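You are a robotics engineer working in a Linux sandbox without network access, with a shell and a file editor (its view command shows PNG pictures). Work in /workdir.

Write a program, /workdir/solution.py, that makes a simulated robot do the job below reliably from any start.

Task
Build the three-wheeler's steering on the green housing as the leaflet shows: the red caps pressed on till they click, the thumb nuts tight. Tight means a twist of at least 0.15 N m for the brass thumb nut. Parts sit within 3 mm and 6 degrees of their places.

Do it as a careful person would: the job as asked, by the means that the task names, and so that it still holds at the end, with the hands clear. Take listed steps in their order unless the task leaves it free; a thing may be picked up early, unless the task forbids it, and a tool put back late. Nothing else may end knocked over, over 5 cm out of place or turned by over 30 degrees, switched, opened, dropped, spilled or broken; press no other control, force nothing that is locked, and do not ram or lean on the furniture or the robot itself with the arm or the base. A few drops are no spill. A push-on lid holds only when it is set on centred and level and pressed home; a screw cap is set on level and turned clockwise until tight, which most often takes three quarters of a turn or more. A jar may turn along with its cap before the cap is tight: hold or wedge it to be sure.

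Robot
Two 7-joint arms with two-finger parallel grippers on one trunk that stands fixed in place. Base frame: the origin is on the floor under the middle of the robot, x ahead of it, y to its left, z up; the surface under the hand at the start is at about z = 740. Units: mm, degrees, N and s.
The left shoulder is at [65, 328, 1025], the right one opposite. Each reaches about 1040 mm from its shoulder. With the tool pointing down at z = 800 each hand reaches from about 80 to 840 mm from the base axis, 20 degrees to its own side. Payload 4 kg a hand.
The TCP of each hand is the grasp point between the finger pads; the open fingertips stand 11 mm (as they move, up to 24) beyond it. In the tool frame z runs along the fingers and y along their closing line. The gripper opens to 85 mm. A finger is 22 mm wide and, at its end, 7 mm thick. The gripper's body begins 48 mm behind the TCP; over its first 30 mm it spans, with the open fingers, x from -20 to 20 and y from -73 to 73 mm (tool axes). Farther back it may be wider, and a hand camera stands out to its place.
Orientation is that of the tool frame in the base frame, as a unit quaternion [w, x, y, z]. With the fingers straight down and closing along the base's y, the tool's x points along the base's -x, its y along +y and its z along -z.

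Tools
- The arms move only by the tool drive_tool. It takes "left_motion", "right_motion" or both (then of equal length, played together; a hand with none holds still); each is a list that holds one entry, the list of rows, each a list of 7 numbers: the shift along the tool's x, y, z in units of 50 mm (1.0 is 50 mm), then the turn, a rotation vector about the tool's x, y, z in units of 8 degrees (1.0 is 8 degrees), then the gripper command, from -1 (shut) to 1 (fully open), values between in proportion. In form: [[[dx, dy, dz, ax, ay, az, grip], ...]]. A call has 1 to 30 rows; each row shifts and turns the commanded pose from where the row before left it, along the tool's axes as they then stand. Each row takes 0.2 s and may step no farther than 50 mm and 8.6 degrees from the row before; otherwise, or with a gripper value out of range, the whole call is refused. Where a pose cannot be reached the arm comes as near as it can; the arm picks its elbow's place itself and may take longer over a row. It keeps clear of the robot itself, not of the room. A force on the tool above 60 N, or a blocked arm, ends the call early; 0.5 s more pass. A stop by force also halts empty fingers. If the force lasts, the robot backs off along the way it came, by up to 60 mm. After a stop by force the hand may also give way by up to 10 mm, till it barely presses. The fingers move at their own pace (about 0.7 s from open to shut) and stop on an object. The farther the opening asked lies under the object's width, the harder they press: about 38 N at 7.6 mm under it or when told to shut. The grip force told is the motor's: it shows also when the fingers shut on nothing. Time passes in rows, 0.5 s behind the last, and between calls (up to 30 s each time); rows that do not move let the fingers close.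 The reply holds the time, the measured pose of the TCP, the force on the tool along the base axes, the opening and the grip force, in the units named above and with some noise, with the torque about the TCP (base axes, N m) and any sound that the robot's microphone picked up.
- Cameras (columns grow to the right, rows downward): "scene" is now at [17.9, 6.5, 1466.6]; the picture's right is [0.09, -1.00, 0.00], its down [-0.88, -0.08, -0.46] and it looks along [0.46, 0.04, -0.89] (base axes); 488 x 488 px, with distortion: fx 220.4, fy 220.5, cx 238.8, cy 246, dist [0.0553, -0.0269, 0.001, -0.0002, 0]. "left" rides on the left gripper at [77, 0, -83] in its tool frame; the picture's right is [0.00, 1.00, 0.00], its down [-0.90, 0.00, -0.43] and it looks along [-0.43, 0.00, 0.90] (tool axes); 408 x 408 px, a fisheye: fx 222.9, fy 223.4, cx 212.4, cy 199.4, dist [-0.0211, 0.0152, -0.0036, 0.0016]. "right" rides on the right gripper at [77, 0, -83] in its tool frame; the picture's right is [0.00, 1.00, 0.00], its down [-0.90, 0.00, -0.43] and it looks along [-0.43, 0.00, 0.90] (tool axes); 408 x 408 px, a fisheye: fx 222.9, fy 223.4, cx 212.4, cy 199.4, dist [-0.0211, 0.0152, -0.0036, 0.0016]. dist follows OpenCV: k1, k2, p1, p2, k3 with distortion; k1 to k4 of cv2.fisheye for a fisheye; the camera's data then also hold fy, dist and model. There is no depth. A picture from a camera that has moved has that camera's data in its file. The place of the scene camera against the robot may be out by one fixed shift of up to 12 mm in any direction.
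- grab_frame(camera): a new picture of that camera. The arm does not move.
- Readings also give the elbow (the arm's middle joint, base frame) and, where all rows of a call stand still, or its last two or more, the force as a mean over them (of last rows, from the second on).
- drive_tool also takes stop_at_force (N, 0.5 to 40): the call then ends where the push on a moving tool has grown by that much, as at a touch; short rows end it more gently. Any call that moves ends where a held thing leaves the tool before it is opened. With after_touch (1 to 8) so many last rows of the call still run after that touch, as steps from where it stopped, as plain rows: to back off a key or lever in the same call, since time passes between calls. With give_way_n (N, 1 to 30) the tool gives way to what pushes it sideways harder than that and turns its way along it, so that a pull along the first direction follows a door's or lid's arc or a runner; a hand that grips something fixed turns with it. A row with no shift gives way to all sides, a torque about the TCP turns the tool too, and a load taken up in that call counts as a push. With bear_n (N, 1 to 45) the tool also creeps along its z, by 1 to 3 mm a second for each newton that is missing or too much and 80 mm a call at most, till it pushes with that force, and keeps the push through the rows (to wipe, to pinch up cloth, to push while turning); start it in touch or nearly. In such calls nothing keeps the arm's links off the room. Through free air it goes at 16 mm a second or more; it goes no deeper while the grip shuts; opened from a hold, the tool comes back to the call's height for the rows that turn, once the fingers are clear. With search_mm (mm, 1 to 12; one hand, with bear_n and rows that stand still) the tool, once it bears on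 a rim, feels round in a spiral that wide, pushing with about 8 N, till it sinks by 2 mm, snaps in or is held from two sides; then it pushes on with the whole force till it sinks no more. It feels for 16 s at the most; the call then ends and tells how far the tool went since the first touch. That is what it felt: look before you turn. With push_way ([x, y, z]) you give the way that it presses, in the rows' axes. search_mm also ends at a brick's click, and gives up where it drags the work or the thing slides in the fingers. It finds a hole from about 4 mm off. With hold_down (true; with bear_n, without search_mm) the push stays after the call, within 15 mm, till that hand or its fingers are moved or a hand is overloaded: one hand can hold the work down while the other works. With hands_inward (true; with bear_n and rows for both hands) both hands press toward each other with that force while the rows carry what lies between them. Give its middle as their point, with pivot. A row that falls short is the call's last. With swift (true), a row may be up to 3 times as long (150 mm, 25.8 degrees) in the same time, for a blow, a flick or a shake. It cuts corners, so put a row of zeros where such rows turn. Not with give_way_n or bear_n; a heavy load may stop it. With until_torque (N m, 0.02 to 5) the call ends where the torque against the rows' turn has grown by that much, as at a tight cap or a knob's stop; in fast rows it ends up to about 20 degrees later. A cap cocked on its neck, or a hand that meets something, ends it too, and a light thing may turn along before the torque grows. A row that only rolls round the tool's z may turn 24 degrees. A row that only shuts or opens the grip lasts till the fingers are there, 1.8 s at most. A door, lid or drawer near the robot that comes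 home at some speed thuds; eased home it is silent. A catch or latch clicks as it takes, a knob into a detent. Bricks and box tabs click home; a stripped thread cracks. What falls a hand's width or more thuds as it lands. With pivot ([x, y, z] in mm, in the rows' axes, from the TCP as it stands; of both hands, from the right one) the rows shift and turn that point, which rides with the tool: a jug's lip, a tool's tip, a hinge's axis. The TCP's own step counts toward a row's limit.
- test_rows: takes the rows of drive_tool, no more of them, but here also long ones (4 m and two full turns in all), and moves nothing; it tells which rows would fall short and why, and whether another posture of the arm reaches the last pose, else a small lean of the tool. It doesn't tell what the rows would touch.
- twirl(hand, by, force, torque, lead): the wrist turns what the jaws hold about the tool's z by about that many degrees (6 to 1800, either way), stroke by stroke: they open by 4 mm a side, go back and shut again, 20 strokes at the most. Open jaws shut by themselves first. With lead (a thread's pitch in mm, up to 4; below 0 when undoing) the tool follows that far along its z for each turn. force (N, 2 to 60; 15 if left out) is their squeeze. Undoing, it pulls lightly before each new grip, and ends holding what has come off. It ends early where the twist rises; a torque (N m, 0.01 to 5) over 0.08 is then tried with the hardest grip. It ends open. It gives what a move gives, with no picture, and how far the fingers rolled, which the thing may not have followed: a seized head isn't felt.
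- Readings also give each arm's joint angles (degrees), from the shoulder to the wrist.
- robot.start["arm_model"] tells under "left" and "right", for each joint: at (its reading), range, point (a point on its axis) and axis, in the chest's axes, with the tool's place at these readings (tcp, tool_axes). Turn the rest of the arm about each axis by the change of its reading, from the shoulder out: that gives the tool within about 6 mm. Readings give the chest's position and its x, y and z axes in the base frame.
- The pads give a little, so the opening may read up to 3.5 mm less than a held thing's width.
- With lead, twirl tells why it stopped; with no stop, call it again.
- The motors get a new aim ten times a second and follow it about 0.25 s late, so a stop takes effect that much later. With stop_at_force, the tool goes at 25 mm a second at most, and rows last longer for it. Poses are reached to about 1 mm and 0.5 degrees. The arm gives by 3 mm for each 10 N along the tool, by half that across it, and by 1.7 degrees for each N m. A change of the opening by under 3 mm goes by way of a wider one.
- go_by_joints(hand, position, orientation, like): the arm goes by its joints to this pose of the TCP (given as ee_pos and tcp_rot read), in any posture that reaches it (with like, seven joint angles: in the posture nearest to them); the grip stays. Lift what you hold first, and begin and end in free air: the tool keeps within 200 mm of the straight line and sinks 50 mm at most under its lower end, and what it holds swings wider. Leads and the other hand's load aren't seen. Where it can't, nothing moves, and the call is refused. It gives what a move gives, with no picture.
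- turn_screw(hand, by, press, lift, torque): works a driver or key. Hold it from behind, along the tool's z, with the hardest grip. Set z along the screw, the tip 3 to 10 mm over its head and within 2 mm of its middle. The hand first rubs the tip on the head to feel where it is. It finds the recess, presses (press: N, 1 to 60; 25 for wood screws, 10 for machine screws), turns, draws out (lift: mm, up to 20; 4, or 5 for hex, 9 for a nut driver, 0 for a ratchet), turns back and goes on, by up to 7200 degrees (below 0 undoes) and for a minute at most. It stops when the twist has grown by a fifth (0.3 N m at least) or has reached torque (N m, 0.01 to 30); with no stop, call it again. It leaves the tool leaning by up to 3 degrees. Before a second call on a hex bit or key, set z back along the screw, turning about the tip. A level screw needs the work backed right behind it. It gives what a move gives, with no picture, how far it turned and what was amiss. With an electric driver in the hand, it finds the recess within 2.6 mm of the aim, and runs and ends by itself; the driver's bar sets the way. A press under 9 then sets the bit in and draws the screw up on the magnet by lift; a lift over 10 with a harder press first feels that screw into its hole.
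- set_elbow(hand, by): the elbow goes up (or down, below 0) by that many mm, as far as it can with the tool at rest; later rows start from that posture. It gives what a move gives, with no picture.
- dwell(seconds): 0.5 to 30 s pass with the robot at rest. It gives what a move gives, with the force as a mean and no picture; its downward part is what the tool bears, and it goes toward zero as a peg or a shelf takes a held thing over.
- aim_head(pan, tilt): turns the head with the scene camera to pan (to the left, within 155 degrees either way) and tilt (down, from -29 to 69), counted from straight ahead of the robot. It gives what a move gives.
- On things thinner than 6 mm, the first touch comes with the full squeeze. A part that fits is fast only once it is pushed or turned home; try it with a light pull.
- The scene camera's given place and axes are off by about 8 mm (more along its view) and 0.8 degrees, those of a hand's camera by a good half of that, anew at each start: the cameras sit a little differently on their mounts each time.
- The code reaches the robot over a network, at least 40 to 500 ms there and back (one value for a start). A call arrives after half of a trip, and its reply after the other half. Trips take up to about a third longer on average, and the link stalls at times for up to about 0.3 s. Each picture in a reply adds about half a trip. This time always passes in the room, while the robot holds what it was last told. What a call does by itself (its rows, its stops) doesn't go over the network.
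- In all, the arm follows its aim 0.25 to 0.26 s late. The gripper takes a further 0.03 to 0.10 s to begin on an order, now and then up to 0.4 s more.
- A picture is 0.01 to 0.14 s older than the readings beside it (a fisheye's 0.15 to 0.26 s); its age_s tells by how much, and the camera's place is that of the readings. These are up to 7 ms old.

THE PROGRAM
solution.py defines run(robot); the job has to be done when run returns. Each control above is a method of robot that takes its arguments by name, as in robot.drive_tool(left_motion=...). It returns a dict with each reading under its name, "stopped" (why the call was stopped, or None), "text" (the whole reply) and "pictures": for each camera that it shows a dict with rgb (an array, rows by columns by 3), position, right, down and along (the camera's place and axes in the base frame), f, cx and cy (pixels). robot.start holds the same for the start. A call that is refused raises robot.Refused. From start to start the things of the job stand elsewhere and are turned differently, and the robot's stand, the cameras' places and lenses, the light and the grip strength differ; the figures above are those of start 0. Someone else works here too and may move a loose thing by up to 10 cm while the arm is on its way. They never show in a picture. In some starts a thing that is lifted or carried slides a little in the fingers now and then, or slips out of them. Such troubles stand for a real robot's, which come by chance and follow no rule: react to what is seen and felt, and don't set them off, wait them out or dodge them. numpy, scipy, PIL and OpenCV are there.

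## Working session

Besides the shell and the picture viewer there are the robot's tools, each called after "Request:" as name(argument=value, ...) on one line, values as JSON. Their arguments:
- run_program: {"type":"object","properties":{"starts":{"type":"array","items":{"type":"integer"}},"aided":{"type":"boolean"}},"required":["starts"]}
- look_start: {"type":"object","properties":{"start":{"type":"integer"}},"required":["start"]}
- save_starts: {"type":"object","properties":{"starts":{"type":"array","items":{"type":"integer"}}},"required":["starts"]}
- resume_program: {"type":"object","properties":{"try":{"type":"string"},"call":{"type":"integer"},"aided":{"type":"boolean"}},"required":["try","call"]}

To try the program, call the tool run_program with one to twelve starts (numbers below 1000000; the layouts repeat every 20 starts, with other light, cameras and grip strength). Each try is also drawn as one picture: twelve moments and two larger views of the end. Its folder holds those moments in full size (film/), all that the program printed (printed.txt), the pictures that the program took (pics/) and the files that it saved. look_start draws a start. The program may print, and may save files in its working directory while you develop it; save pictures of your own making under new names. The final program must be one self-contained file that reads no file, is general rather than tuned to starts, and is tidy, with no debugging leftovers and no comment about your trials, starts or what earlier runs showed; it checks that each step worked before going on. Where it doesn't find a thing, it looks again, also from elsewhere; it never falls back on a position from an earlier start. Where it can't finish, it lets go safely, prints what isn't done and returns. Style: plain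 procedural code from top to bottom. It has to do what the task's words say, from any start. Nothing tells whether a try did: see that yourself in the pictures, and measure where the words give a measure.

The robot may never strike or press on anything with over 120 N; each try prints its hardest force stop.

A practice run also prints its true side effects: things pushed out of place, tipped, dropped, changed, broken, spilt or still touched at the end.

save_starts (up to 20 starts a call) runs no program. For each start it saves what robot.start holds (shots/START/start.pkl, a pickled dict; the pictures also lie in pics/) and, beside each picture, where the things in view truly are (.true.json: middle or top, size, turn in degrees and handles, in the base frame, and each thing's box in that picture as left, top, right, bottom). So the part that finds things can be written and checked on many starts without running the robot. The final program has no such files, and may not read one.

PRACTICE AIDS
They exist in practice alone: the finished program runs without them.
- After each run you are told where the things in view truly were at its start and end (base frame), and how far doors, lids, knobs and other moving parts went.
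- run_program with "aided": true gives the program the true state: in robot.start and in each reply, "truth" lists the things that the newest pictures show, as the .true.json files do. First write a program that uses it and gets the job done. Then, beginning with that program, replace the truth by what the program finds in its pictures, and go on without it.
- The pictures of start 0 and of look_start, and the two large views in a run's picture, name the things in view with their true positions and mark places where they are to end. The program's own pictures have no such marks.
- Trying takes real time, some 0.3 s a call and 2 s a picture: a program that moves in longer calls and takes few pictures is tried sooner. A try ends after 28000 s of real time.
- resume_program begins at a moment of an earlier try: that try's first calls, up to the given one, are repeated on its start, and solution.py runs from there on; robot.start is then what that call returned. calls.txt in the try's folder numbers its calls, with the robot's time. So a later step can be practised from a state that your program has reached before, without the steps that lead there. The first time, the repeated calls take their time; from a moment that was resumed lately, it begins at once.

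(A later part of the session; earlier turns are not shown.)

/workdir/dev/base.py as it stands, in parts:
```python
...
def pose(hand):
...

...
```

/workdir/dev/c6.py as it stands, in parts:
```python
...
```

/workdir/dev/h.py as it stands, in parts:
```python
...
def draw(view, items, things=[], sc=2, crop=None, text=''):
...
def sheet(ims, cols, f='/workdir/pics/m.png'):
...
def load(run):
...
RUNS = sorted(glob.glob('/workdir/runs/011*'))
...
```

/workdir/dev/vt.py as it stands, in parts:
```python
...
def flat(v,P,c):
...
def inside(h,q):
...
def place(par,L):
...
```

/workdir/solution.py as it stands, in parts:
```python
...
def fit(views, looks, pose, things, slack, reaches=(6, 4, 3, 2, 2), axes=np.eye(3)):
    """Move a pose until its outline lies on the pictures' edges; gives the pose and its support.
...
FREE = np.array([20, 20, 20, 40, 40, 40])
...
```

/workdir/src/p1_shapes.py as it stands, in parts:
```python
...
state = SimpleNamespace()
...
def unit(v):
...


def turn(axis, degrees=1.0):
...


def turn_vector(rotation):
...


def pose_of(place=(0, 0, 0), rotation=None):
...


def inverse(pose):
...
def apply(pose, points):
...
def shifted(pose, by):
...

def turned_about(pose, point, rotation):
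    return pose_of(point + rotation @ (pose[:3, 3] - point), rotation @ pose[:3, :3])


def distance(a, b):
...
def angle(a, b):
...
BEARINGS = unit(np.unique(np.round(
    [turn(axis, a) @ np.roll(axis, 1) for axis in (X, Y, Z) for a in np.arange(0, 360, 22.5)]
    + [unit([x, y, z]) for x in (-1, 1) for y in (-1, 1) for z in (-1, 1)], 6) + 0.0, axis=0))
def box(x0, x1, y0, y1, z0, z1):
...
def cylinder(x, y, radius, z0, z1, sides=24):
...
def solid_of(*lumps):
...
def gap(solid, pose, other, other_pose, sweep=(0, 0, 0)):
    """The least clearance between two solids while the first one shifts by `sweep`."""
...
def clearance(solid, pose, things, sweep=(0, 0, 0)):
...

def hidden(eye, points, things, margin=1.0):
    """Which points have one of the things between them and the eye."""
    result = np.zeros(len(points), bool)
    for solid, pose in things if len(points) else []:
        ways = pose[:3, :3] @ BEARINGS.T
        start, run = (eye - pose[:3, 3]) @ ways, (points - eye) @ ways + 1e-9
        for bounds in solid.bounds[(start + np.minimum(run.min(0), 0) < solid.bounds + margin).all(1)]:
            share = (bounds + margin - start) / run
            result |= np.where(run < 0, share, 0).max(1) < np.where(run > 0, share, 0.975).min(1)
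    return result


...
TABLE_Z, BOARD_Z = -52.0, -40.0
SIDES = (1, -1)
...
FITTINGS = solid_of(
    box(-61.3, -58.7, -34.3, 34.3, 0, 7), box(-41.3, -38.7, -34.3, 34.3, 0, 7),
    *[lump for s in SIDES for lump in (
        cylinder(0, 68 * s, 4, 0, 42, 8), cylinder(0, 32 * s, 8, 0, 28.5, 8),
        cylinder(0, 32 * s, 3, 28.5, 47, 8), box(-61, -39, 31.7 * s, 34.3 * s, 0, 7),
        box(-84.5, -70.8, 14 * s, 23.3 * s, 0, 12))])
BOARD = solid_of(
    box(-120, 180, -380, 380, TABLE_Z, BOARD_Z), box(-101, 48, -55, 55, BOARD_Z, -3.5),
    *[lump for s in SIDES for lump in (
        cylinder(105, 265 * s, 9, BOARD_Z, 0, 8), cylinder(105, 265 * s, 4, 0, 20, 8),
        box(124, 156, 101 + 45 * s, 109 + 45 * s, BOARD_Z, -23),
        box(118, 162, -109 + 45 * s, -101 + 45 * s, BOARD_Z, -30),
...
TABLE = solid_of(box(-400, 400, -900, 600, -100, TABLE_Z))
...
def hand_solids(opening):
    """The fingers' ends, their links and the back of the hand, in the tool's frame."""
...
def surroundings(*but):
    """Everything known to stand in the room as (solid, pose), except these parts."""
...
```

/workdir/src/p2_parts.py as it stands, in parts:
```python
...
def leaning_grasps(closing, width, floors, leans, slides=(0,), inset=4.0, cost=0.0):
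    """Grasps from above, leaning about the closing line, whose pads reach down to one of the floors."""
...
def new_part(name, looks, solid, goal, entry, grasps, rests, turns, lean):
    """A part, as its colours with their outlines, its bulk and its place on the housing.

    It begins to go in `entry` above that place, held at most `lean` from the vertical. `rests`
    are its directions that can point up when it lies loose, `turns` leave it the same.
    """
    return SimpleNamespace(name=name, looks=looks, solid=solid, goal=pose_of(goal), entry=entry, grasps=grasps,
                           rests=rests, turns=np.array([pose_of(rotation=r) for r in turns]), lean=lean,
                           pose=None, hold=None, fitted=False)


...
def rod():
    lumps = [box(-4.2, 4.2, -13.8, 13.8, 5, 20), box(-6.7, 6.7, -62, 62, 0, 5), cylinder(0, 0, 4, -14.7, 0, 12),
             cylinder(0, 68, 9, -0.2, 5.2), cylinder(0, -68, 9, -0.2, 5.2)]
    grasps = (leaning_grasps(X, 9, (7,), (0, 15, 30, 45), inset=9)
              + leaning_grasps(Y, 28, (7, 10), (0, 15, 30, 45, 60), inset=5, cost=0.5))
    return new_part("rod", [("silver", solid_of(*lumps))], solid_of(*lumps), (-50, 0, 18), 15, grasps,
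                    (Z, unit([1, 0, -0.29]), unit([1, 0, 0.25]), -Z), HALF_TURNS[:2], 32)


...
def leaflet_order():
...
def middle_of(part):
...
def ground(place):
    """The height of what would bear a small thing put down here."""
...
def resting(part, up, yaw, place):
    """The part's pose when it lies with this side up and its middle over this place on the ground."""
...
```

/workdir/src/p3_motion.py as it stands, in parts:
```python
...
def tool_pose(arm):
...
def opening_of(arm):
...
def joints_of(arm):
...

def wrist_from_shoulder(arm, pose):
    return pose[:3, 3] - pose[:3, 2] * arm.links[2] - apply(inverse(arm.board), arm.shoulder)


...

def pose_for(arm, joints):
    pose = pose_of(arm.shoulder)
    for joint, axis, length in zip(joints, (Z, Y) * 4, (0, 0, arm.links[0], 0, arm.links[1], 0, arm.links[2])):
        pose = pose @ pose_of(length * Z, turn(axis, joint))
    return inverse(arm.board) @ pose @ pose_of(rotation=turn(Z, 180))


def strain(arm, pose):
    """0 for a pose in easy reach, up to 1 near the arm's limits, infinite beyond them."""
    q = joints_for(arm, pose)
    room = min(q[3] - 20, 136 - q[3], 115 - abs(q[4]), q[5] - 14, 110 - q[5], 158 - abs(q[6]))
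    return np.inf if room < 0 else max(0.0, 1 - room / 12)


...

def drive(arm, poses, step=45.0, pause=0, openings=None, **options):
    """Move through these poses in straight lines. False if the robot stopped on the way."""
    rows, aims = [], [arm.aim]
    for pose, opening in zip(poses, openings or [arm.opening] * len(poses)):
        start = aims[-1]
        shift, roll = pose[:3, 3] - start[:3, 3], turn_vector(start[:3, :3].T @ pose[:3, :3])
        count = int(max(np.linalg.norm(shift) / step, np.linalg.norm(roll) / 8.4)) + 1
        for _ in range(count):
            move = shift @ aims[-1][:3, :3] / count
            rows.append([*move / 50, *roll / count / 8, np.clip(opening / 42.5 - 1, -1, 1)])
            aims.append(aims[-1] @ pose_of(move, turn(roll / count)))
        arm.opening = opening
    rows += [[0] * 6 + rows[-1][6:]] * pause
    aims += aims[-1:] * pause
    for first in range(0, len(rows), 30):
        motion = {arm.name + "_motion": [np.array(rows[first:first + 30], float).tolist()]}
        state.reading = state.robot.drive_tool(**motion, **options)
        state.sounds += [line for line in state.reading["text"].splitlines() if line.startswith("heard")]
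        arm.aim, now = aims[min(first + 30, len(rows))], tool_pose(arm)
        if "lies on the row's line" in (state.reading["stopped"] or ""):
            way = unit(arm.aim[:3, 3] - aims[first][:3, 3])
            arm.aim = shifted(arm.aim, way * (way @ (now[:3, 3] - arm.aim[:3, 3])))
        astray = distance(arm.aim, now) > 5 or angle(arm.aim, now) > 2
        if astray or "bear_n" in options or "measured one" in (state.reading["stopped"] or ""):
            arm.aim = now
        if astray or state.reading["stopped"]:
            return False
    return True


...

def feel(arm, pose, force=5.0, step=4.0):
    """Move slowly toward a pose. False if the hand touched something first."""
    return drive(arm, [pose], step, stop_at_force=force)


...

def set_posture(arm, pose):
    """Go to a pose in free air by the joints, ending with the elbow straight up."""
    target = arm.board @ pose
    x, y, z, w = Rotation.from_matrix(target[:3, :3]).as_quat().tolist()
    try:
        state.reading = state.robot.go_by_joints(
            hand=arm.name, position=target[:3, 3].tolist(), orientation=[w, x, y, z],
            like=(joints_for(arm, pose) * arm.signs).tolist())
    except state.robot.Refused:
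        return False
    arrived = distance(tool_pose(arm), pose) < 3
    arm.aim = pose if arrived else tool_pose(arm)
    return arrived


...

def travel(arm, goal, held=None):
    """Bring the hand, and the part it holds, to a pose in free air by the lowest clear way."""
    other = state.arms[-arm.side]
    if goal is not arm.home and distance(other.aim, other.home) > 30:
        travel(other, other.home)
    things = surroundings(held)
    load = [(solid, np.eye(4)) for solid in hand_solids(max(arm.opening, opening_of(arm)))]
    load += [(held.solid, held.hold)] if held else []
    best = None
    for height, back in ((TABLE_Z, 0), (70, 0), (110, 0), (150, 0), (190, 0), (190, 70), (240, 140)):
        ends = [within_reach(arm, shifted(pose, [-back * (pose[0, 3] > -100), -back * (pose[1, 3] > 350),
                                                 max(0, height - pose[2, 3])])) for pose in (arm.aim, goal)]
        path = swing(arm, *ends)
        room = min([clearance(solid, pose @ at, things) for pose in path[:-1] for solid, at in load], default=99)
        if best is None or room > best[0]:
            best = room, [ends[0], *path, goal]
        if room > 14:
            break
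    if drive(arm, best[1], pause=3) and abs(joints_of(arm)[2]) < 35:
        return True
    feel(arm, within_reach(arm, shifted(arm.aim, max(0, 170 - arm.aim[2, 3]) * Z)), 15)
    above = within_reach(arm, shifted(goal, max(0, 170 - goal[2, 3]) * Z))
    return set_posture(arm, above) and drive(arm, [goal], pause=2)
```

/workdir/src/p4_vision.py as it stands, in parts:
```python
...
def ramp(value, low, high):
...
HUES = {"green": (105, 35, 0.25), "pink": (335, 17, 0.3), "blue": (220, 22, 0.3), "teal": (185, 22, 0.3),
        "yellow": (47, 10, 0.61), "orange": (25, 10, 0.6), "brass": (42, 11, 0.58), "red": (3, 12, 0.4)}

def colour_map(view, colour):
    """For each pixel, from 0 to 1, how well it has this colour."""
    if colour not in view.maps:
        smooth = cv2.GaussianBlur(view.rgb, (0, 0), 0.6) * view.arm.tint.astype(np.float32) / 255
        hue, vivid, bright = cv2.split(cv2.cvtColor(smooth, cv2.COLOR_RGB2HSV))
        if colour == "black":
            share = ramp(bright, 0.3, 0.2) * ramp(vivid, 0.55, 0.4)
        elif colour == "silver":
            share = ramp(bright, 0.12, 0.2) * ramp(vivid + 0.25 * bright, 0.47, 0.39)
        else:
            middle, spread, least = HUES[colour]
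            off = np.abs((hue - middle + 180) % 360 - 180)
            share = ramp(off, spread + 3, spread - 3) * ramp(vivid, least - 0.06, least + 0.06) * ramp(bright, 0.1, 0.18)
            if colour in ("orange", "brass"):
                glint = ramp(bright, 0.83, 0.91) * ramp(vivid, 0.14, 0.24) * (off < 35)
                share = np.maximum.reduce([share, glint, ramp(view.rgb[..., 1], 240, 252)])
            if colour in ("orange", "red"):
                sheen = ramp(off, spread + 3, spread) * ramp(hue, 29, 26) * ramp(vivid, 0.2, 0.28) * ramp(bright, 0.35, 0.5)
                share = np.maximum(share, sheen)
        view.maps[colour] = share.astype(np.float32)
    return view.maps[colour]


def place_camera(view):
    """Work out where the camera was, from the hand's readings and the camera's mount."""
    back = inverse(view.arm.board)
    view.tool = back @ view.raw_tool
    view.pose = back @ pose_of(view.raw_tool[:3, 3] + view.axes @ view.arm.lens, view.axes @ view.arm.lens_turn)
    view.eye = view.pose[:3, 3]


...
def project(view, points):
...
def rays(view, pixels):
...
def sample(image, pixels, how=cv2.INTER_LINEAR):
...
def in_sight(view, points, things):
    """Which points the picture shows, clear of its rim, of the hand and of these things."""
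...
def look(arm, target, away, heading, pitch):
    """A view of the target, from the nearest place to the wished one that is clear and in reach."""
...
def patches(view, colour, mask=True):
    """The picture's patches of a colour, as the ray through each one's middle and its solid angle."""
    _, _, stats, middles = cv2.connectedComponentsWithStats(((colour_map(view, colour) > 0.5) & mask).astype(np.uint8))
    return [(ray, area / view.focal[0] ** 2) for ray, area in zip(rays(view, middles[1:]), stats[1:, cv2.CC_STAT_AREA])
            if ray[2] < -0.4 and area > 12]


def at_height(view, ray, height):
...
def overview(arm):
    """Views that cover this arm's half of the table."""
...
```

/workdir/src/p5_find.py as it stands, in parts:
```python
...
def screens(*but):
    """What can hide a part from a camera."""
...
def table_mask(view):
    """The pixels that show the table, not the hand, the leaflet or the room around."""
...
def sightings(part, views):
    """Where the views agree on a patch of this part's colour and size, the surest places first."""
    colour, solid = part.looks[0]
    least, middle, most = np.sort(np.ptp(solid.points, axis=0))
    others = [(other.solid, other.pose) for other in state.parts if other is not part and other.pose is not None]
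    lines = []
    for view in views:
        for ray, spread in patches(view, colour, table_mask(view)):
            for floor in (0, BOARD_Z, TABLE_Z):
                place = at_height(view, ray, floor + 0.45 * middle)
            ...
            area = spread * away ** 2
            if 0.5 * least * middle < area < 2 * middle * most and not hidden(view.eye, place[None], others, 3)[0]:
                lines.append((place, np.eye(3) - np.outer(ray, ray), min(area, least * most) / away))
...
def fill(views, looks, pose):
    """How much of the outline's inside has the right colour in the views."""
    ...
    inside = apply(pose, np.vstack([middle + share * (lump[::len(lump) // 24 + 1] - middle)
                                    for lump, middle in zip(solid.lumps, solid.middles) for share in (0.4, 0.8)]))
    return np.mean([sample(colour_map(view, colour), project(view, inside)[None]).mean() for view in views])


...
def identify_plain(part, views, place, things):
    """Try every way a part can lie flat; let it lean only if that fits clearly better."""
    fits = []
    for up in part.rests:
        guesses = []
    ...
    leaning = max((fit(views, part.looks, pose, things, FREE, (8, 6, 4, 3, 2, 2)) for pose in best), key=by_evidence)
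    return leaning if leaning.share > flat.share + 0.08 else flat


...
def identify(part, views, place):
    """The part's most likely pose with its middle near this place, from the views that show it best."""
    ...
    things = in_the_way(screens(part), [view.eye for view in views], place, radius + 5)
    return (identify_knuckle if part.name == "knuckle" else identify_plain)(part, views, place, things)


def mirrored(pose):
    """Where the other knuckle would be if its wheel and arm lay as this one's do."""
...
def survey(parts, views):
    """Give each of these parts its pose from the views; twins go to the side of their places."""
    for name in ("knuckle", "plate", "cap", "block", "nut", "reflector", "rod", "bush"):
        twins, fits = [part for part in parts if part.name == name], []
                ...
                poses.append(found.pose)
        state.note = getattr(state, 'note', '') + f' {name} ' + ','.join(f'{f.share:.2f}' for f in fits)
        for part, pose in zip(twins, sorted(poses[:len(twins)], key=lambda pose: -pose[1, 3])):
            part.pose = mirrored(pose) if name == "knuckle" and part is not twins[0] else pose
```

```bash
cd /workdir && python3 - <<'E'
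s=open('/workdir/src/p4_vision.py').read()
old=s[s.index('def colour_map'):s.index('def place_camera')]
new='''def colour_map(view, colour, glints=True):
    """For each pixel, from 0 to 1, how well it has this colour, or may be a glint on such a thing."""
    if colour not in view.maps:
        smooth = cv2.GaussianBlur(view.rgb, (0, 0), 0.6) * view.arm.tint.astype(np.float32) / 255
        hue, vivid, bright = cv2.split(cv2.cvtColor(smooth, cv2.COLOR_RGB2HSV))
        if colour == "black":
            shares = [ramp(bright, 0.3, 0.2) * ramp(vivid, 0.55, 0.4)]
        elif colour == "silver":
            shares = [ramp(bright, 0.12, 0.2) * ramp(vivid + 0.25 * bright, 0.47, 0.39)]
        else:
            middle, spread, least = HUES[colour]
            off = np.abs((hue - middle + 180) % 360 - 180)
            tinged = ramp(off, spread + 3, spread - 3) * ramp(vivid, least - 0.06, least + 0.06)
            shares = [tinged * ramp(bright, 0.2, 0.36), tinged * ramp(bright, 0.1, 0.18)]
            if colour in ("orange", "brass"):
                shares += [ramp(bright, 0.83, 0.91) * ramp(vivid, 0.14, 0.24) * (off < 35), ramp(view.rgb[..., 1], 240, 252)]
            if colour in ("orange", "red"):
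                shares.append(ramp(off, spread + 3, spread) * ramp((hue + 90) % 360, 119, 116)
                              * ramp(vivid, 0.2, 0.28) * ramp(bright, 0.35, 0.5))
        view.maps[colour] = shares[0].astype(np.float32), np.max(shares, axis=0).astype(np.float32)
    return view.maps[colour][glints]


'''
s=s.replace(old,new)
s=s.replace("((colour_map(view, colour) > 0.5) & mask)","((colour_map(view, colour, False) > 0.5) & mask)")
open('/workdir/src/p4_vision.py','w').write(s)
s=open('/workdir/src/p5_find.py').read()
s=s.replace("sample(colour_map(view, colour), project(view, inside)","sample(colour_map(view, colour, False), project(view, inside)")
s=s.replace('''    fits = []
    for up in part.rests:''','''    fits, on_holder = [], BOARD_Z + 1 < ground(place) < BOARD_Z + 9
    for up in part.rests[:1 if on_holder else None]:''')
s=s.replace("return leaning if leaning.share > flat.share + 0.08 else flat","return leaning if leaning.share > flat.share + 0.08 and not on_holder else flat")
s=s.replace('''    return (identify_knuckle if part.name == "knuckle" else identify_plain)(part, views, place, things)''','''    found = (identify_knuckle if part.name == "knuckle" else identify_plain)(part, views, place, things)
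    middle = apply(found.pose, part.looks[0][1].middles[0])
    buried = middle[2] < TABLE_Z or (BEARINGS @ middle < BOARD.bounds).all(1).any()
    found.share *= 0 if buried else ramp(max(fill([view], part.looks, found.pose) for view in views), 0.2, 0.6)
    return found''')
s=s.replace('("knuckle", "plate", "cap", "block", "nut", "reflector", "rod", "bush")','("knuckle", "plate", "cap", "block", "rod", "bush", "nut", "reflector")')
s=s.replace("    lines = []\n","    others += [(FITTINGS, state.housing)] if colour == \"silver\" else []\n    lines = []\n")
open('/workdir/src/p5_find.py','w').write(s)
s=open('/workdir/src/p2_parts.py').read()
s=s.replace("leaning_grasps(X, 9,","leaning_grasps(X, 10,").replace("box(-4.2, 4.2, -13.8","box(-4.6, 4.6, -13.8")
open('/workdir/src/p2_parts.py','w').write(s)
E
export OMP_NUM_THREADS=1 OPENBLAS_NUM_THREADS=1; (python3 dev/c6.py 0 1 2 3 4 > /tmp/a &  python3 dev/c6.py 5 6 7 8 9 > /tmp/b; wait); cat /tmp/a /tmp/b | sed 's/knuckle 0.*cap//'
```

```text
20 4   0.86,0.89 block 0.82,0.74,0.50,0.31 rod 0.78,0.67,0.06,0.68,0.57 bush 0.94,0.92 nut 0.84,0.60,0.69 reflector 0.93
      knuckle MISSING
22 4   0.92,0.95 block 0.81,0.94 rod 0.64,0.66,0.04,0.78,0.00 bush 0.91,0.92 nut 0.78,0.69,0.55 reflector 0.89
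     
25 4   0.90,0.92 block 0.81,0.83 rod 0.80,0.59,0.08,0.70,0.13 bush 0.92,0.94 nut 0.57,0.82,0.69 reflector 0.87
      knuckle MISSING knuckle MISSING
29 3   0.89,0.93 block 0.89,0.84 rod 0.81 bush 0.92,0.92 nut 0.84,0.64,0.85 reflector 0.90
      nut e91.3 t90/0
31 4   0.89,0.92 block 0.71,0.93,0.19,0.08 rod 0.80,0.06,0.69,0.04,0.75 bush 0.92,0.91 nut 0.68,0.37,0.71,0.70 reflector 0.00
      reflector MISSING knuckle MISSING
32 4   0.88,0.90 block 0.86,0.79,0.39,0.45 rod 0.69,0.03,0.64,0.81 bush 0.92,0.96 nut 0.72,0.71,0.74,0.76 reflector 0.91
      nut e56.2 t90/0 nut e284.3 t90/0
33 3   0.92,0.88 block 0.91,0.82 rod 0.89 bush 0.93,0.92 nut 0.64,0.72,0.69 reflector 0.68,0.86
      nut e204.8 t90/0
34 3   0.89,0.91 block 0.82,0.80 rod 0.82 bush 0.91,0.89 nut 0.75,0.78,0.61 reflector 0.84
      block e3.0 t20/43
36 3   0.88,0.93 block 0.85,0.77,0.35,0.30 rod 0.83 bush 0.94,0.91 nut 0.81,0.80 reflector 0.83
      block e0.9 t0/90 rod e2.1 t20/11 nut e7.9 t156/0
39 4   0.87,0.87 block 0.77,0.85,0.30,0.00 rod 0.78,0.22,0.04,0.68,0.09 bush 0.94,0.93 nut 0.72,0.84,0.72 reflector 0.88
      block e1.1 t11/0 knuckle MISSING
```

```bash
cd /workdir && cat > dev/c12.py <<'E'
exec(open('dev/h.py').read())
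ims=[]
for i in (3,5,6,8):
    vs,tr=load(RUNS[i]); state.parts=leaflet_order(); vs=[v for v in vs if v.tag in('over','cal')]
    for p,q in zip(state.parts,pickle.load(open(f'dev/poses{RUNS[i][-2:]}.pkl','rb'))): p.pose=q if p.name!='nut' else None
    p=state.parts[-1]
    for pl in sightings(p,vs)[:4]:
        f=identify(p,vs,pl); print(RUNS[i][-2:],pl,f.share,f.pose[2,:3])
        w=sorted([v for v in vs if in_sight(v,pl[None]+5*Z,screens(p))[0]],key=lambda v:np.linalg.norm(v.eye-pl))[:4]
        ims+=[draw(v,[(p.looks,f.pose)],screens(p),sc=5,crop=36,text=f'{RUNS[i][-2:]} {f.share:.2f}') for v in (w*4)[:4]]
sheet(ims,8)
E
python3 dev/c12.py
```

```text
29 [-140.78  259.12  -45.7 ] 0.839383183593083 [1. 0. 0.]
29 [ -20.76 -168.2   -31.82] 0.6421102709025502 [ 1.  0. -0.]
29 [-70.34 318.08 -25.7 ] 0.8536869887311884 [-0. -0.  1.]
29 [ -70.22 -314.47  -25.7 ] 0.7092460623158855 [0. 0. 1.]
32 [-69.35 315.65 -24.98] 0.7194579403006304 [-0. -0.  1.]
32 [ -70.68 -313.04  -25.7 ] 0.7136630304316116 [-0. -0.  1.]
32 [ 92.03 -81.76 -29.14] 0.7408789243584007 [ 1.  0. -0.]
32 [-75.81 372.05 -29.02] 0.7601080105323027 [ 1. -0.  0.]
33 [-69.14 317.11 -25.7 ] 0.6444068260869994 [-0.  0.  1.]
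33 [ -68.95 -318.87  -17.08] 0.7224285743912969 [-0.  0.  1.]
33 [-135.44 -118.93  -45.39] 0.685701112495607 [ 1. -0.  0.]
36 [-69.34 315.87 -25.7 ] 0.8136550530375528 [-0. -0.  1.]
36 [ -67.56 -323.25   -6.4 ] 0.8036321986426912 [ 0.07  0.4  -0.91]
36 [-145.73  148.51  -41.32] 0.6144450069947046 [ 1. -0. -0.]
36 [ 59.98 -31.63  10.98] 0.45351131112528204 [-0.23 -0.09 -0.97]
```

View /workdir/pics/m.png

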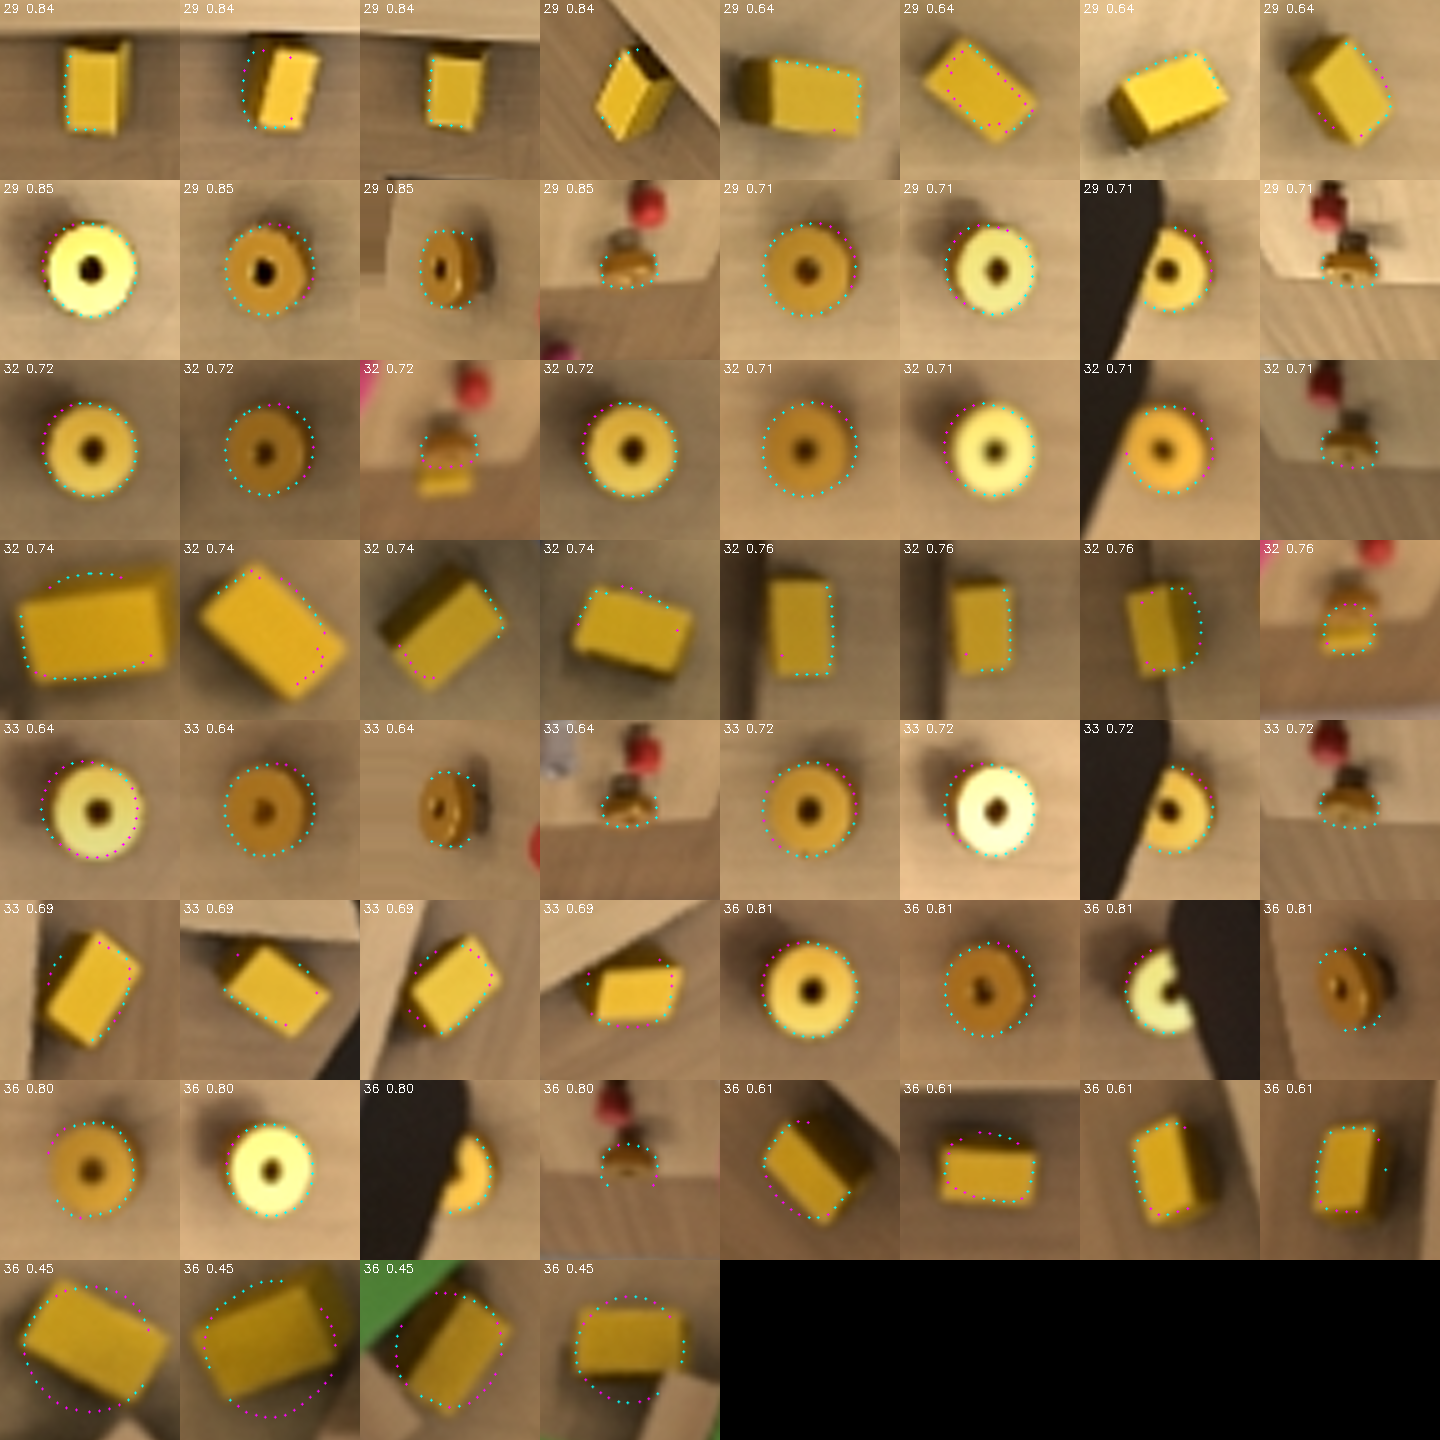

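```bash
cd /workdir && python3 - <<'E'
s=open('/workdir/src/p1_shapes.py').read()
s=s.replace('''def hidden(eye''','''def inside(point, things, margin=0.0):
    return any((BEARINGS @ apply(inverse(pose), point) < solid.bounds + margin).all(1).any() for solid, pose in things)


def hidden(eye''')
s=s.replace('''def turned_about''','''def backed(pose, by):
    """A tool's pose drawn back along its fingers."""
    return shifted(pose, -by * pose[:3, 2])


def turned_about''')
open('/workdir/src/p1_shapes.py','w').write(s)

s=open('/workdir/src/p3_motion.py').read()
old=s[s.index('def wrist_from_shoulder'):s.index('def pose_for')]
new='''def wrist_from_shoulder(arm, poses):
    return poses[..., :3, 3] - poses[..., :3, 2] * arm.links[2] - apply(inverse(arm.board), arm.shoulder)


def joints_for(arm, poses):
    """The joint angles that reach a pose, or each of many, with the elbow straight up."""
    upper, fore, _ = arm.links
    wrist = wrist_from_shoulder(arm, poses) @ arm.board[:3, :3].T
    span = np.clip(np.linalg.norm(wrist, axis=-1), 150, upper + fore - 0.1)
    swing = np.arctan2(wrist[..., 1], wrist[..., 0])
    lean = np.arccos(unit(wrist)[..., 2]) - np.arccos((upper ** 2 + span ** 2 - fore ** 2) / (2 * upper * span))
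    bend = np.arccos((span ** 2 - upper ** 2 - fore ** 2) / (2 * upper * fore))
    hinge = np.stack([-np.sin(swing), np.cos(swing), 0 * swing], -1)
    forearm = np.stack([np.cos(swing) * np.sin(lean + bend), np.sin(swing) * np.sin(lean + bend), np.cos(lean + bend)], -1)
    m = np.stack([np.cross(hinge, forearm), hinge, forearm], -2) @ arm.board[:3, :3] @ poses[..., :3, :3]
    return np.degrees([swing, lean, 0 * swing, bend, np.arctan2(m[..., 1, 2], m[..., 0, 2]),
                       np.arccos(np.clip(m[..., 2, 2], -1, 1)), np.arctan2(-m[..., 2, 1], m[..., 2, 0])])


'''
s=s.replace(old,new)
old=s[s.index('def strain'):s.index('def drive')]
new='''def strain(arm, poses):
    """0 for a pose in easy reach, up to 1 near the arm's limits, infinite beyond them."""
    q = joints_for(arm, poses)
    room = np.min([q[3] - 13, 138 - q[3], 115 - abs(q[4]), q[5] - 14, 112 - q[5], (158 - abs(q[6])) / 2], axis=0)
    return np.where(room < 0, np.inf, np.clip(1 - room / 18, 0, 1))


def within_reach(arm, pose):
    """The pose, drawn level toward the shoulder as far as the arm's length asks."""
    wrist = wrist_from_shoulder(arm, pose)
    level = np.sqrt(max((arm.links[0] + arm.links[1] - 8) ** 2 - wrist[2] ** 2, 1))
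    return shifted(pose, -unit(wrist * [1, 1, 0]) * max(0, np.hypot(*wrist[:2]) - level))


def nearest_arm(place):
    return min(state.arms.values(), key=lambda arm: np.linalg.norm(apply(arm.board, place) - arm.shoulder))


'''
s=s.replace(old,new)
s=s.replace('''        astray = distance(arm.aim, now) > 5 or angle(arm.aim, now) > 2
        if astray or "bear_n" in options or''','''        astray = distance(arm.aim, now) > 9 or angle(arm.aim, now) > 3
        if astray or distance(aims[0], now) > 60 or "bear_n" in options or''')
old=s[s.index('def feel'):s.index('def set_posture')]
new='''def feel(arm, shift, force=5.0, step=4.0):
    """Shift the hand slowly. False if it touched something on the way."""
    return drive(arm, [shifted(arm.aim, shift)], step, stop_at_force=force)


def press(arm, force, **options):
    """Bear straight down with this force."""
    drive(arm, [arm.aim], pause=2, bear_n=force, push_way=(-arm.aim[2, :3]).tolist(), **options)


def settle(arm, pose, tolerance=0.35):
    """Correct the aim until the measured TCP is at the pose; the joints stick a little."""
    for _ in range(5):
        now = tool_pose(arm)
        error = pose[:3, 3] - now[:3, 3]
        if np.hypot(*error[:2]) < tolerance and abs(error[2]) < tolerance + 0.3 and angle(pose, now) < 0.5:
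            return
        gain = 1.0 if np.linalg.norm(error) > 1.5 else 0.7
        roll = turn_vector(pose[:3, :3] @ now[:3, :3].T) * (angle(pose, now) > 0.4)
        if not drive(arm, [pose_of(arm.aim[:3, 3] + gain * error, turn(roll) @ arm.aim[:3, :3])], 5, stop_at_force=8):
            return


'''
s=s.replace(old,new)
old=s[s.index('def travel'):]
new='''def holding(arm):
    return arm.opening == 0 and opening_of(arm) > 2.5


def travel(arm, goal, held=None):
    """Bring the hand, and the part it holds, to a pose in free air by the lowest clear way."""
    other = state.arms[-arm.side]
    if goal is not arm.home and distance(other.aim, other.home) > 30:
        travel(other, other.home)
    things = surroundings(held)
    load = [(solid, np.eye(4)) for solid in hand_solids(max(arm.opening, opening_of(arm)))]
    load += [(held.solid, held.hold)] if held else []
    best = None
    for height, front in [(z, x) for z in (TABLE_Z, 40, 70, 100, 130, 160, 200, 240) for x in (400, 140, 60)]:
        lifted = [within_reach(arm, shifted(pose, max(0, height - pose[2, 3]) * Z)) for pose in (arm.aim, goal)]
        ends = [shifted(pose, min(0, front - pose[0, 3]) * X) for pose in lifted]
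        path = swing(arm, *ends)
        room = min([clearance(solid, pose @ at, things) for pose in path[:-1] for solid, at in load], default=99)
        if best is None or room > best[0] + 1:
            best = room, [arm.aim, lifted[0], ends[0], *path, lifted[1], goal]
        if room > 16:
            break
    way = [pose for before, pose in zip(best[1], best[1][1:]) if not np.allclose(before, pose, atol=1e-3)]
    if drive(arm, way or [goal], 30 if held else 45, pause=2) and abs(joints_of(arm)[2]) < 40:
        return True
    if held and not holding(arm):
        return False
    feel(arm, within_reach(arm, shifted(arm.aim, max(0, 170 - arm.aim[2, 3]) * Z))[:3, 3] - arm.aim[:3, 3], 15)
    above = within_reach(arm, shifted(goal, max(0, 170 - goal[2, 3]) * Z))
    return set_posture(arm, above) and drive(arm, [goal], 30, pause=2)


'''
s=s.replace(old,new)
open('/workdir/src/p3_motion.py','w').write(s)

s=open('/workdir/src/p5_find.py').read()
s=s.replace("for share in (0.4, 0.8)","for share in (0.6, 0.85)")
s=s.replace("not hidden(view.eye, place[None], others, 3)[0]","not hidden(view.eye, (place + 8 * ray)[None], others)[0]")
s=s.replace("buried = middle[2] < TABLE_Z or (BEARINGS @ middle < BOARD.bounds).all(1).any()","buried = middle[2] < TABLE_Z or inside(middle, screens(part))")
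s=s.replace("        state.note = getattr(state, 'note', '') + f' {name} ' + ','.join(f'{f.share:.2f}' for f in fits)\n","")
s+='''def spot_cloth(views):
    """The heap of cloth beside the board, if there is one, as a solid to keep clear of."""
    masks = [(colour_map(view, "teal") > 0.5) & table_mask(view) for view in views]
    view, mask = max(zip(views, masks), key=lambda pair: pair[1].sum())
    if mask.sum() < 1500:
        return []
    rim = max(cv2.findContours(mask.astype(np.uint8), cv2.RETR_EXTERNAL, cv2.CHAIN_APPROX_NONE)[0], key=len)
    foot = at_height(view, rays(view, cv2.convexHull(rim)[:, 0]), TABLE_Z + 25) - 25 * Z
    return [solid_of(np.vstack([foot, foot - 30 * unit(foot - foot.mean(0)) + 70 * Z]))]


def examine(part, place):
    """Look closely from several sides for the part near this place; True if it is found."""
    arm, views, found = nearest_arm(place), [], None
    large = np.ptp(part.solid.points) > 60
    for heading, pitch in ((125, 55), (180, 85), (235, 55), (80, 50), (180, 45)):
        views.append(look(arm, place, 200 if large else 165, -arm.side * heading, pitch))
        if len(views) < 3:
            continue
        places = sorted(sightings(part, views)[:4], key=lambda other: np.linalg.norm(other - place))
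        fits = [identify(part, views, other) for other in places[:2] + [place] if np.linalg.norm(other - place) < 160]
        found = max(fits, key=lambda one: one.share * (one.evidence > 10))
        if found.share > 0.72:
            break
    if found.share < 0.52 or found.evidence < 10:
        return False
    part.pose = found.pose
    above_ground = apply(part.pose, part.solid.points)[:, 2].min() - ground(middle_of(part))
    if abs(above_ground) < 2.5 and not large:
        part.pose = shifted(part.pose, -above_ground * Z)
    return part.name != "knuckle" or right_way_round(part, views)


def right_way_round(part, views):
    """Tell the two mirror knuckles apart by their pins; if they were mixed up, swap them and say False."""
    twin = next(other for other in state.parts if other.name == part.name and other is not part)
    own, other = (fit(views, one.looks, pose, screens(part), FREE) for one, pose in ((part, part.pose), (twin, mirrored(part.pose))))
    if twin.fitted or other.evidence < own.evidence + 8:
        return True
    part.pose, twin.pose = None if twin.pose is None else mirrored(twin.pose), other.pose
    return False


def locate(part):
    """Find the part where it was last seen, or else anywhere on the table."""
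    last = np.zeros(3) if part.pose is None else middle_of(part)
    if part.pose is not None and examine(part, np.array([*last[:2], min(last[2], ground(last) + 45)])):
        return True
    first = nearest_arm(last)
    for arm in (first, state.arms[-first.side]):
        part.pose = None
        views = overview(arm) + [look(arm, (x, 60 * arm.side, BOARD_Z), 260, -arm.side * heading, pitch)
                                 for x, heading, pitch in ((-60, 150, 45), (60, 80, 50))]
        fits = [identify(part, views, place) for place in sightings(part, views)]
        for found in sorted(fits, key=lambda one: -one.share)[:2]:
            if found.share > 0.2 and examine(part, apply(found.pose, part.looks[0][1].middles[0])):
                return True
    return False


'''
open('/workdir/src/p5_find.py','w').write(s)
E
cat > src/p6_plan.py <<'E'
# ---------------------------------------------------------------- choosing grasps

APPROACH = 35.0
REGRASP_COST = 4.0
SPOTS = ([(x, y) for x in (-175, -215, -260) for y in range(-400, 401, 100)]
         + [(15, y * s) for y in (180, 290, 470) for s in SIDES])


def reach_costs(arm, tools, lean=73):
    """How awkward each tool pose is for this arm; infinite if out of reach or leaning over too far."""
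    leans = np.degrees(np.arccos(np.clip(-tools[..., 2, 2], -1, 1)))
    lifted = tools + pose_of(25 * Z) - np.eye(4)
    return np.where(leans > lean, np.inf, 3 * np.maximum(strain(arm, tools), strain(arm, lifted)) ** 2 + (leans / 45) ** 2)


def hand_room(tool, width, things):
    """How much wider than `width` the fingers can open on their way to this pose, and the cost of the tightness."""
    way = -APPROACH * tool[:3, 2]
    hard = [(solid, pose) for solid, pose in things if not any(solid is cloth for cloth in state.cloth)]
    behind = clearance(hand_solids(width)[2], tool, things, way) - 6
    for spare, cost in ((16, 0), (9, 0.4), (4.5, 1.5)) if behind > 0 else ():
        fingers, links, _ = hand_solids(width + spare + 1)
        room = min(behind, clearance(fingers, tool, hard, way))
        if room > 0.3:
            room = min(room, clearance(links, tool, things, way) - 1.5, clearance(fingers, shifted(tool, way), hard, 90 * Z))
        if room > 0.3:
            return spare, cost + max(0, 1 - room / 4)
    return 0, np.inf


def grasp_costs(part, poses, things, lean=73):
    """The cost of each grasp of the part, as [pose, hand, grasp]."""
    tools = np.asarray(poses)[:, None] @ [grasp.pose for grasp in part.grasps]
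    costs = np.stack([reach_costs(arm, tools, lean) for arm in state.arms.values()], 1)
    for p, g in np.argwhere(np.isfinite(costs.min(1))):
        costs[p, :, g] += part.grasps[g].cost / 2 + hand_room(tools[p, g], part.grasps[g].width, things)[1]
    return costs


def stood_up(part, by):
    """A leaning knuckle's pose when its wheel is rolled this far toward upright, over its lowest point."""
    hub = middle_of(part)
    outward = unit(hub - apply(part.pose, 12 * Z))
    up = unit(Z - outward * outward[2])
    pose = turned_about(part.pose, hub - 38 * up, turn(np.cross(up, outward), by))
    return shifted(pose, 12 * np.radians(by) * unit(outward * [1, 1, 0]))


def ways_to_pick(part):
    """The poses in which the part can be taken, how far it is stood up first, and the grasps' costs."""
    poses, raises = list(part.pose @ part.turns), [0] * len(part.turns)
    if part.name == "knuckle" and 5 < (middle_of(part) - apply(part.pose, 12 * Z))[2] < 42:
        raises += [12, 24, 36, 48, 60]
        poses += [stood_up(part, by) for by in raises[1:]]
    costs = grasp_costs(part, poses, surroundings(part))
    for p in np.flatnonzero(raises):
        high = np.array([(poses[p] @ grasp.pose)[2, 2] < -0.68 and abs(grasp.pose[1, 1]) > 0.9 for grasp in part.grasps])
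        costs[p] += np.where(high, 0.7 + (raises[p] / 30) ** 2, np.inf)
    return poses, raises, costs


def resting_places(part):
    """Poses in which the part could be put down on free ground, with the likely cost of each grasp there."""
    radius = np.linalg.norm(part.solid.points - part.looks[0][1].middles[0], axis=1).max()
    space = solid_of(cylinder(0, 0, radius + 8, 4, 90, 12))
    things = [thing for thing in surroundings(part) if thing[0] is not TABLE]
    spots = [np.array([*spot, ground(spot)]) for spot in SPOTS]
    spots = [spot for spot in spots if clearance(space, pose_of(spot), things) > 3]
    poses, costs = [], []
    for up in part.rests if spots else []:
        rest = resting(part, up, 0, np.zeros(3))
        tools = (rest @ part.turns)[:, None] @ [grasp.pose for grasp in part.grasps]
        moves = np.array([pose_of(spot, turn(Z, yaw)) for spot in spots for yaw in range(0, 360, 30)])
        table = np.full((len(moves), 2, len(part.grasps)), np.inf)
        for t, g in np.argwhere(tools[..., 2, 2] < -0.28):
            cost = part.grasps[g].cost / 2 + hand_room(tools[t, g], part.grasps[g].width, [(TABLE, pose_of(-TABLE_Z * Z))])[1]
            for a, arm in enumerate(state.arms.values()):
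                table[:, a, g] = np.minimum(table[:, a, g], cost + reach_costs(arm, moves @ tools[t, g]))
        poses += list(moves @ rest)
        costs += list(table)
    return poses, np.array(costs)


def plan(part, aside=False):
    """The best next move of the part: to its place if one grasp will do, else to a better pose on the table."""
    poses, raises, picks = ways_to_pick(part)
    here = picks.min(0)
    if not np.isfinite(here.min()):
        return None
    things = surroundings(part)
    there = grasp_costs(part, state.housing @ part.goal @ part.turns, things, part.lean)
    totals, rest = here + (np.inf if aside else there), None
    if totals.min() > here.min() + there.min() + REGRASP_COST:
        places, costs = resting_places(part)
        checked = []
        while places and len(checked) < 15:
            onward = there
            for _ in range(3):
                via = costs + (costs + onward).min((1, 2), keepdims=True) + REGRASP_COST
                onward = np.minimum(there, via.min(0))
            best = (here + via).min((1, 2)).argmin()
            if best in checked:
                break
            costs[best] = grasp_costs(part, places[best] @ part.turns, things).min(0) - 0.1
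            checked.append(best)
        for n in checked:
            if (here + via[n]).min() < totals.min():
                totals, rest = here + via[n], places[n]
    if not np.isfinite(totals.min()):
        return None
    a, g = np.unravel_index(totals.argmin(), totals.shape)
    p = picks[:, a, g].argmin()
    return SimpleNamespace(arm=list(state.arms.values())[a], grasp=part.grasps[g], rest=rest, stand_up=raises[p],
                           pose=part.pose if raises[p] else poses[p], cost=totals.min())


E
python3 - <<'E'
s=open('/workdir/src/p2_parts.py').read()
s=s.replace('''    """
    return SimpleNamespace(name=name''','''    """
    grasps = [grasp for grasp in grasps
              if all(gap(piece, grasp.pose, solid, np.eye(4)) > 1 for piece in hand_solids(grasp.width + 10))]
    return SimpleNamespace(name=name''')
open('/workdir/src/p2_parts.py','w').write(s)
E
cat > dev/c13.py <<'E'
exec(open('dev/h.py').read())
for r in [RUNS[int(a)] for a in sys.argv[1:]]:
    vs,tr=load(r); state.parts=leaflet_order(); state.cloth=spot_cloth([v for v in vs if v.tag in('over','cal')])
    for p,q in zip(state.parts,pickle.load(open(f'dev/poses{r[-2:]}.pkl','rb'))): p.pose=q
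    o=r[-2:]; t=time.time()
    for p in state.parts:
        o+=f' |{p.name[:4]}'
        for k in range(5):
            m=plan(p) if p.pose is not None else None
            if m is None: o+=' NONE'; break
            tool=(stood_up(p,m.stand_up) if m.stand_up else m.pose)@m.grasp.pose
            o+=f" {m.arm.name[0]}w{m.grasp.width:.0f} l{np.degrees(np.arccos(-tool[2,2]*.99999)):.0f}"+(f' s{m.stand_up}' if m.stand_up else '')+f' c{m.cost:.1f}'
            if m.rest is None: break
            p.pose=m.rest; o+=f' ->{middle_of(p)[:2].round()}{p.pose[2,:3].round(1)}'
        p.pose=p.goal
    print(o,round(time.time()-t),'s')
E
export OMP_NUM_THREADS=1 OPENBLAS_NUM_THREADS=1; (python3 dev/c6.py 0 1 2 3 4 > /tmp/a &  python3 dev/c6.py 5 6 7 8 9 > /tmp/b; wait); cat /tmp/a /tmp/b | paste - -;  (python3 dev/c13.py 0 1 2 3 4 > /tmp/a &  python3 dev/c13.py 5 6 7 8 9 > /tmp/b; wait); cat /tmp/a /tmp/b
```

```text
20 4 	     
22 4 	     
25 4 	      knuckle MISSING knuckle MISSING
29 3 	     
31 5 	      reflector MISSING knuckle MISSING
32 4 	     
33 3 	     
34 3 	      block e3.0 t20/43
36 4 	      block e0.9 t0/90 nut e7.9 t156/0
39 4 	      block e1.1 t11/0Traceback (most recent call last):
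  File "/workdir/dev/c13.py", line 9, in <module>
    m=plan(p) if p.pose is not None else None
      ~~~~^^^
  File "/workdir/src/p6_plan.py", line 111, in plan
    a, g = np.unravel_index(totals.argmin(), totals.shape)
    ^^^^
ValueError: too many values to unpack (expected 2)
Traceback (most recent call last):
  File "/workdir/dev/c13.py", line 9, in <module>
    m=plan(p) if p.pose is not None else None
      ~~~~^^^
  File "/workdir/src/p6_plan.py", line 111, in plan
    a, g = np.unravel_index(totals.argmin(), totals.shape)
    ^^^^
ValueError: too many values to unpack (expected 2)
```

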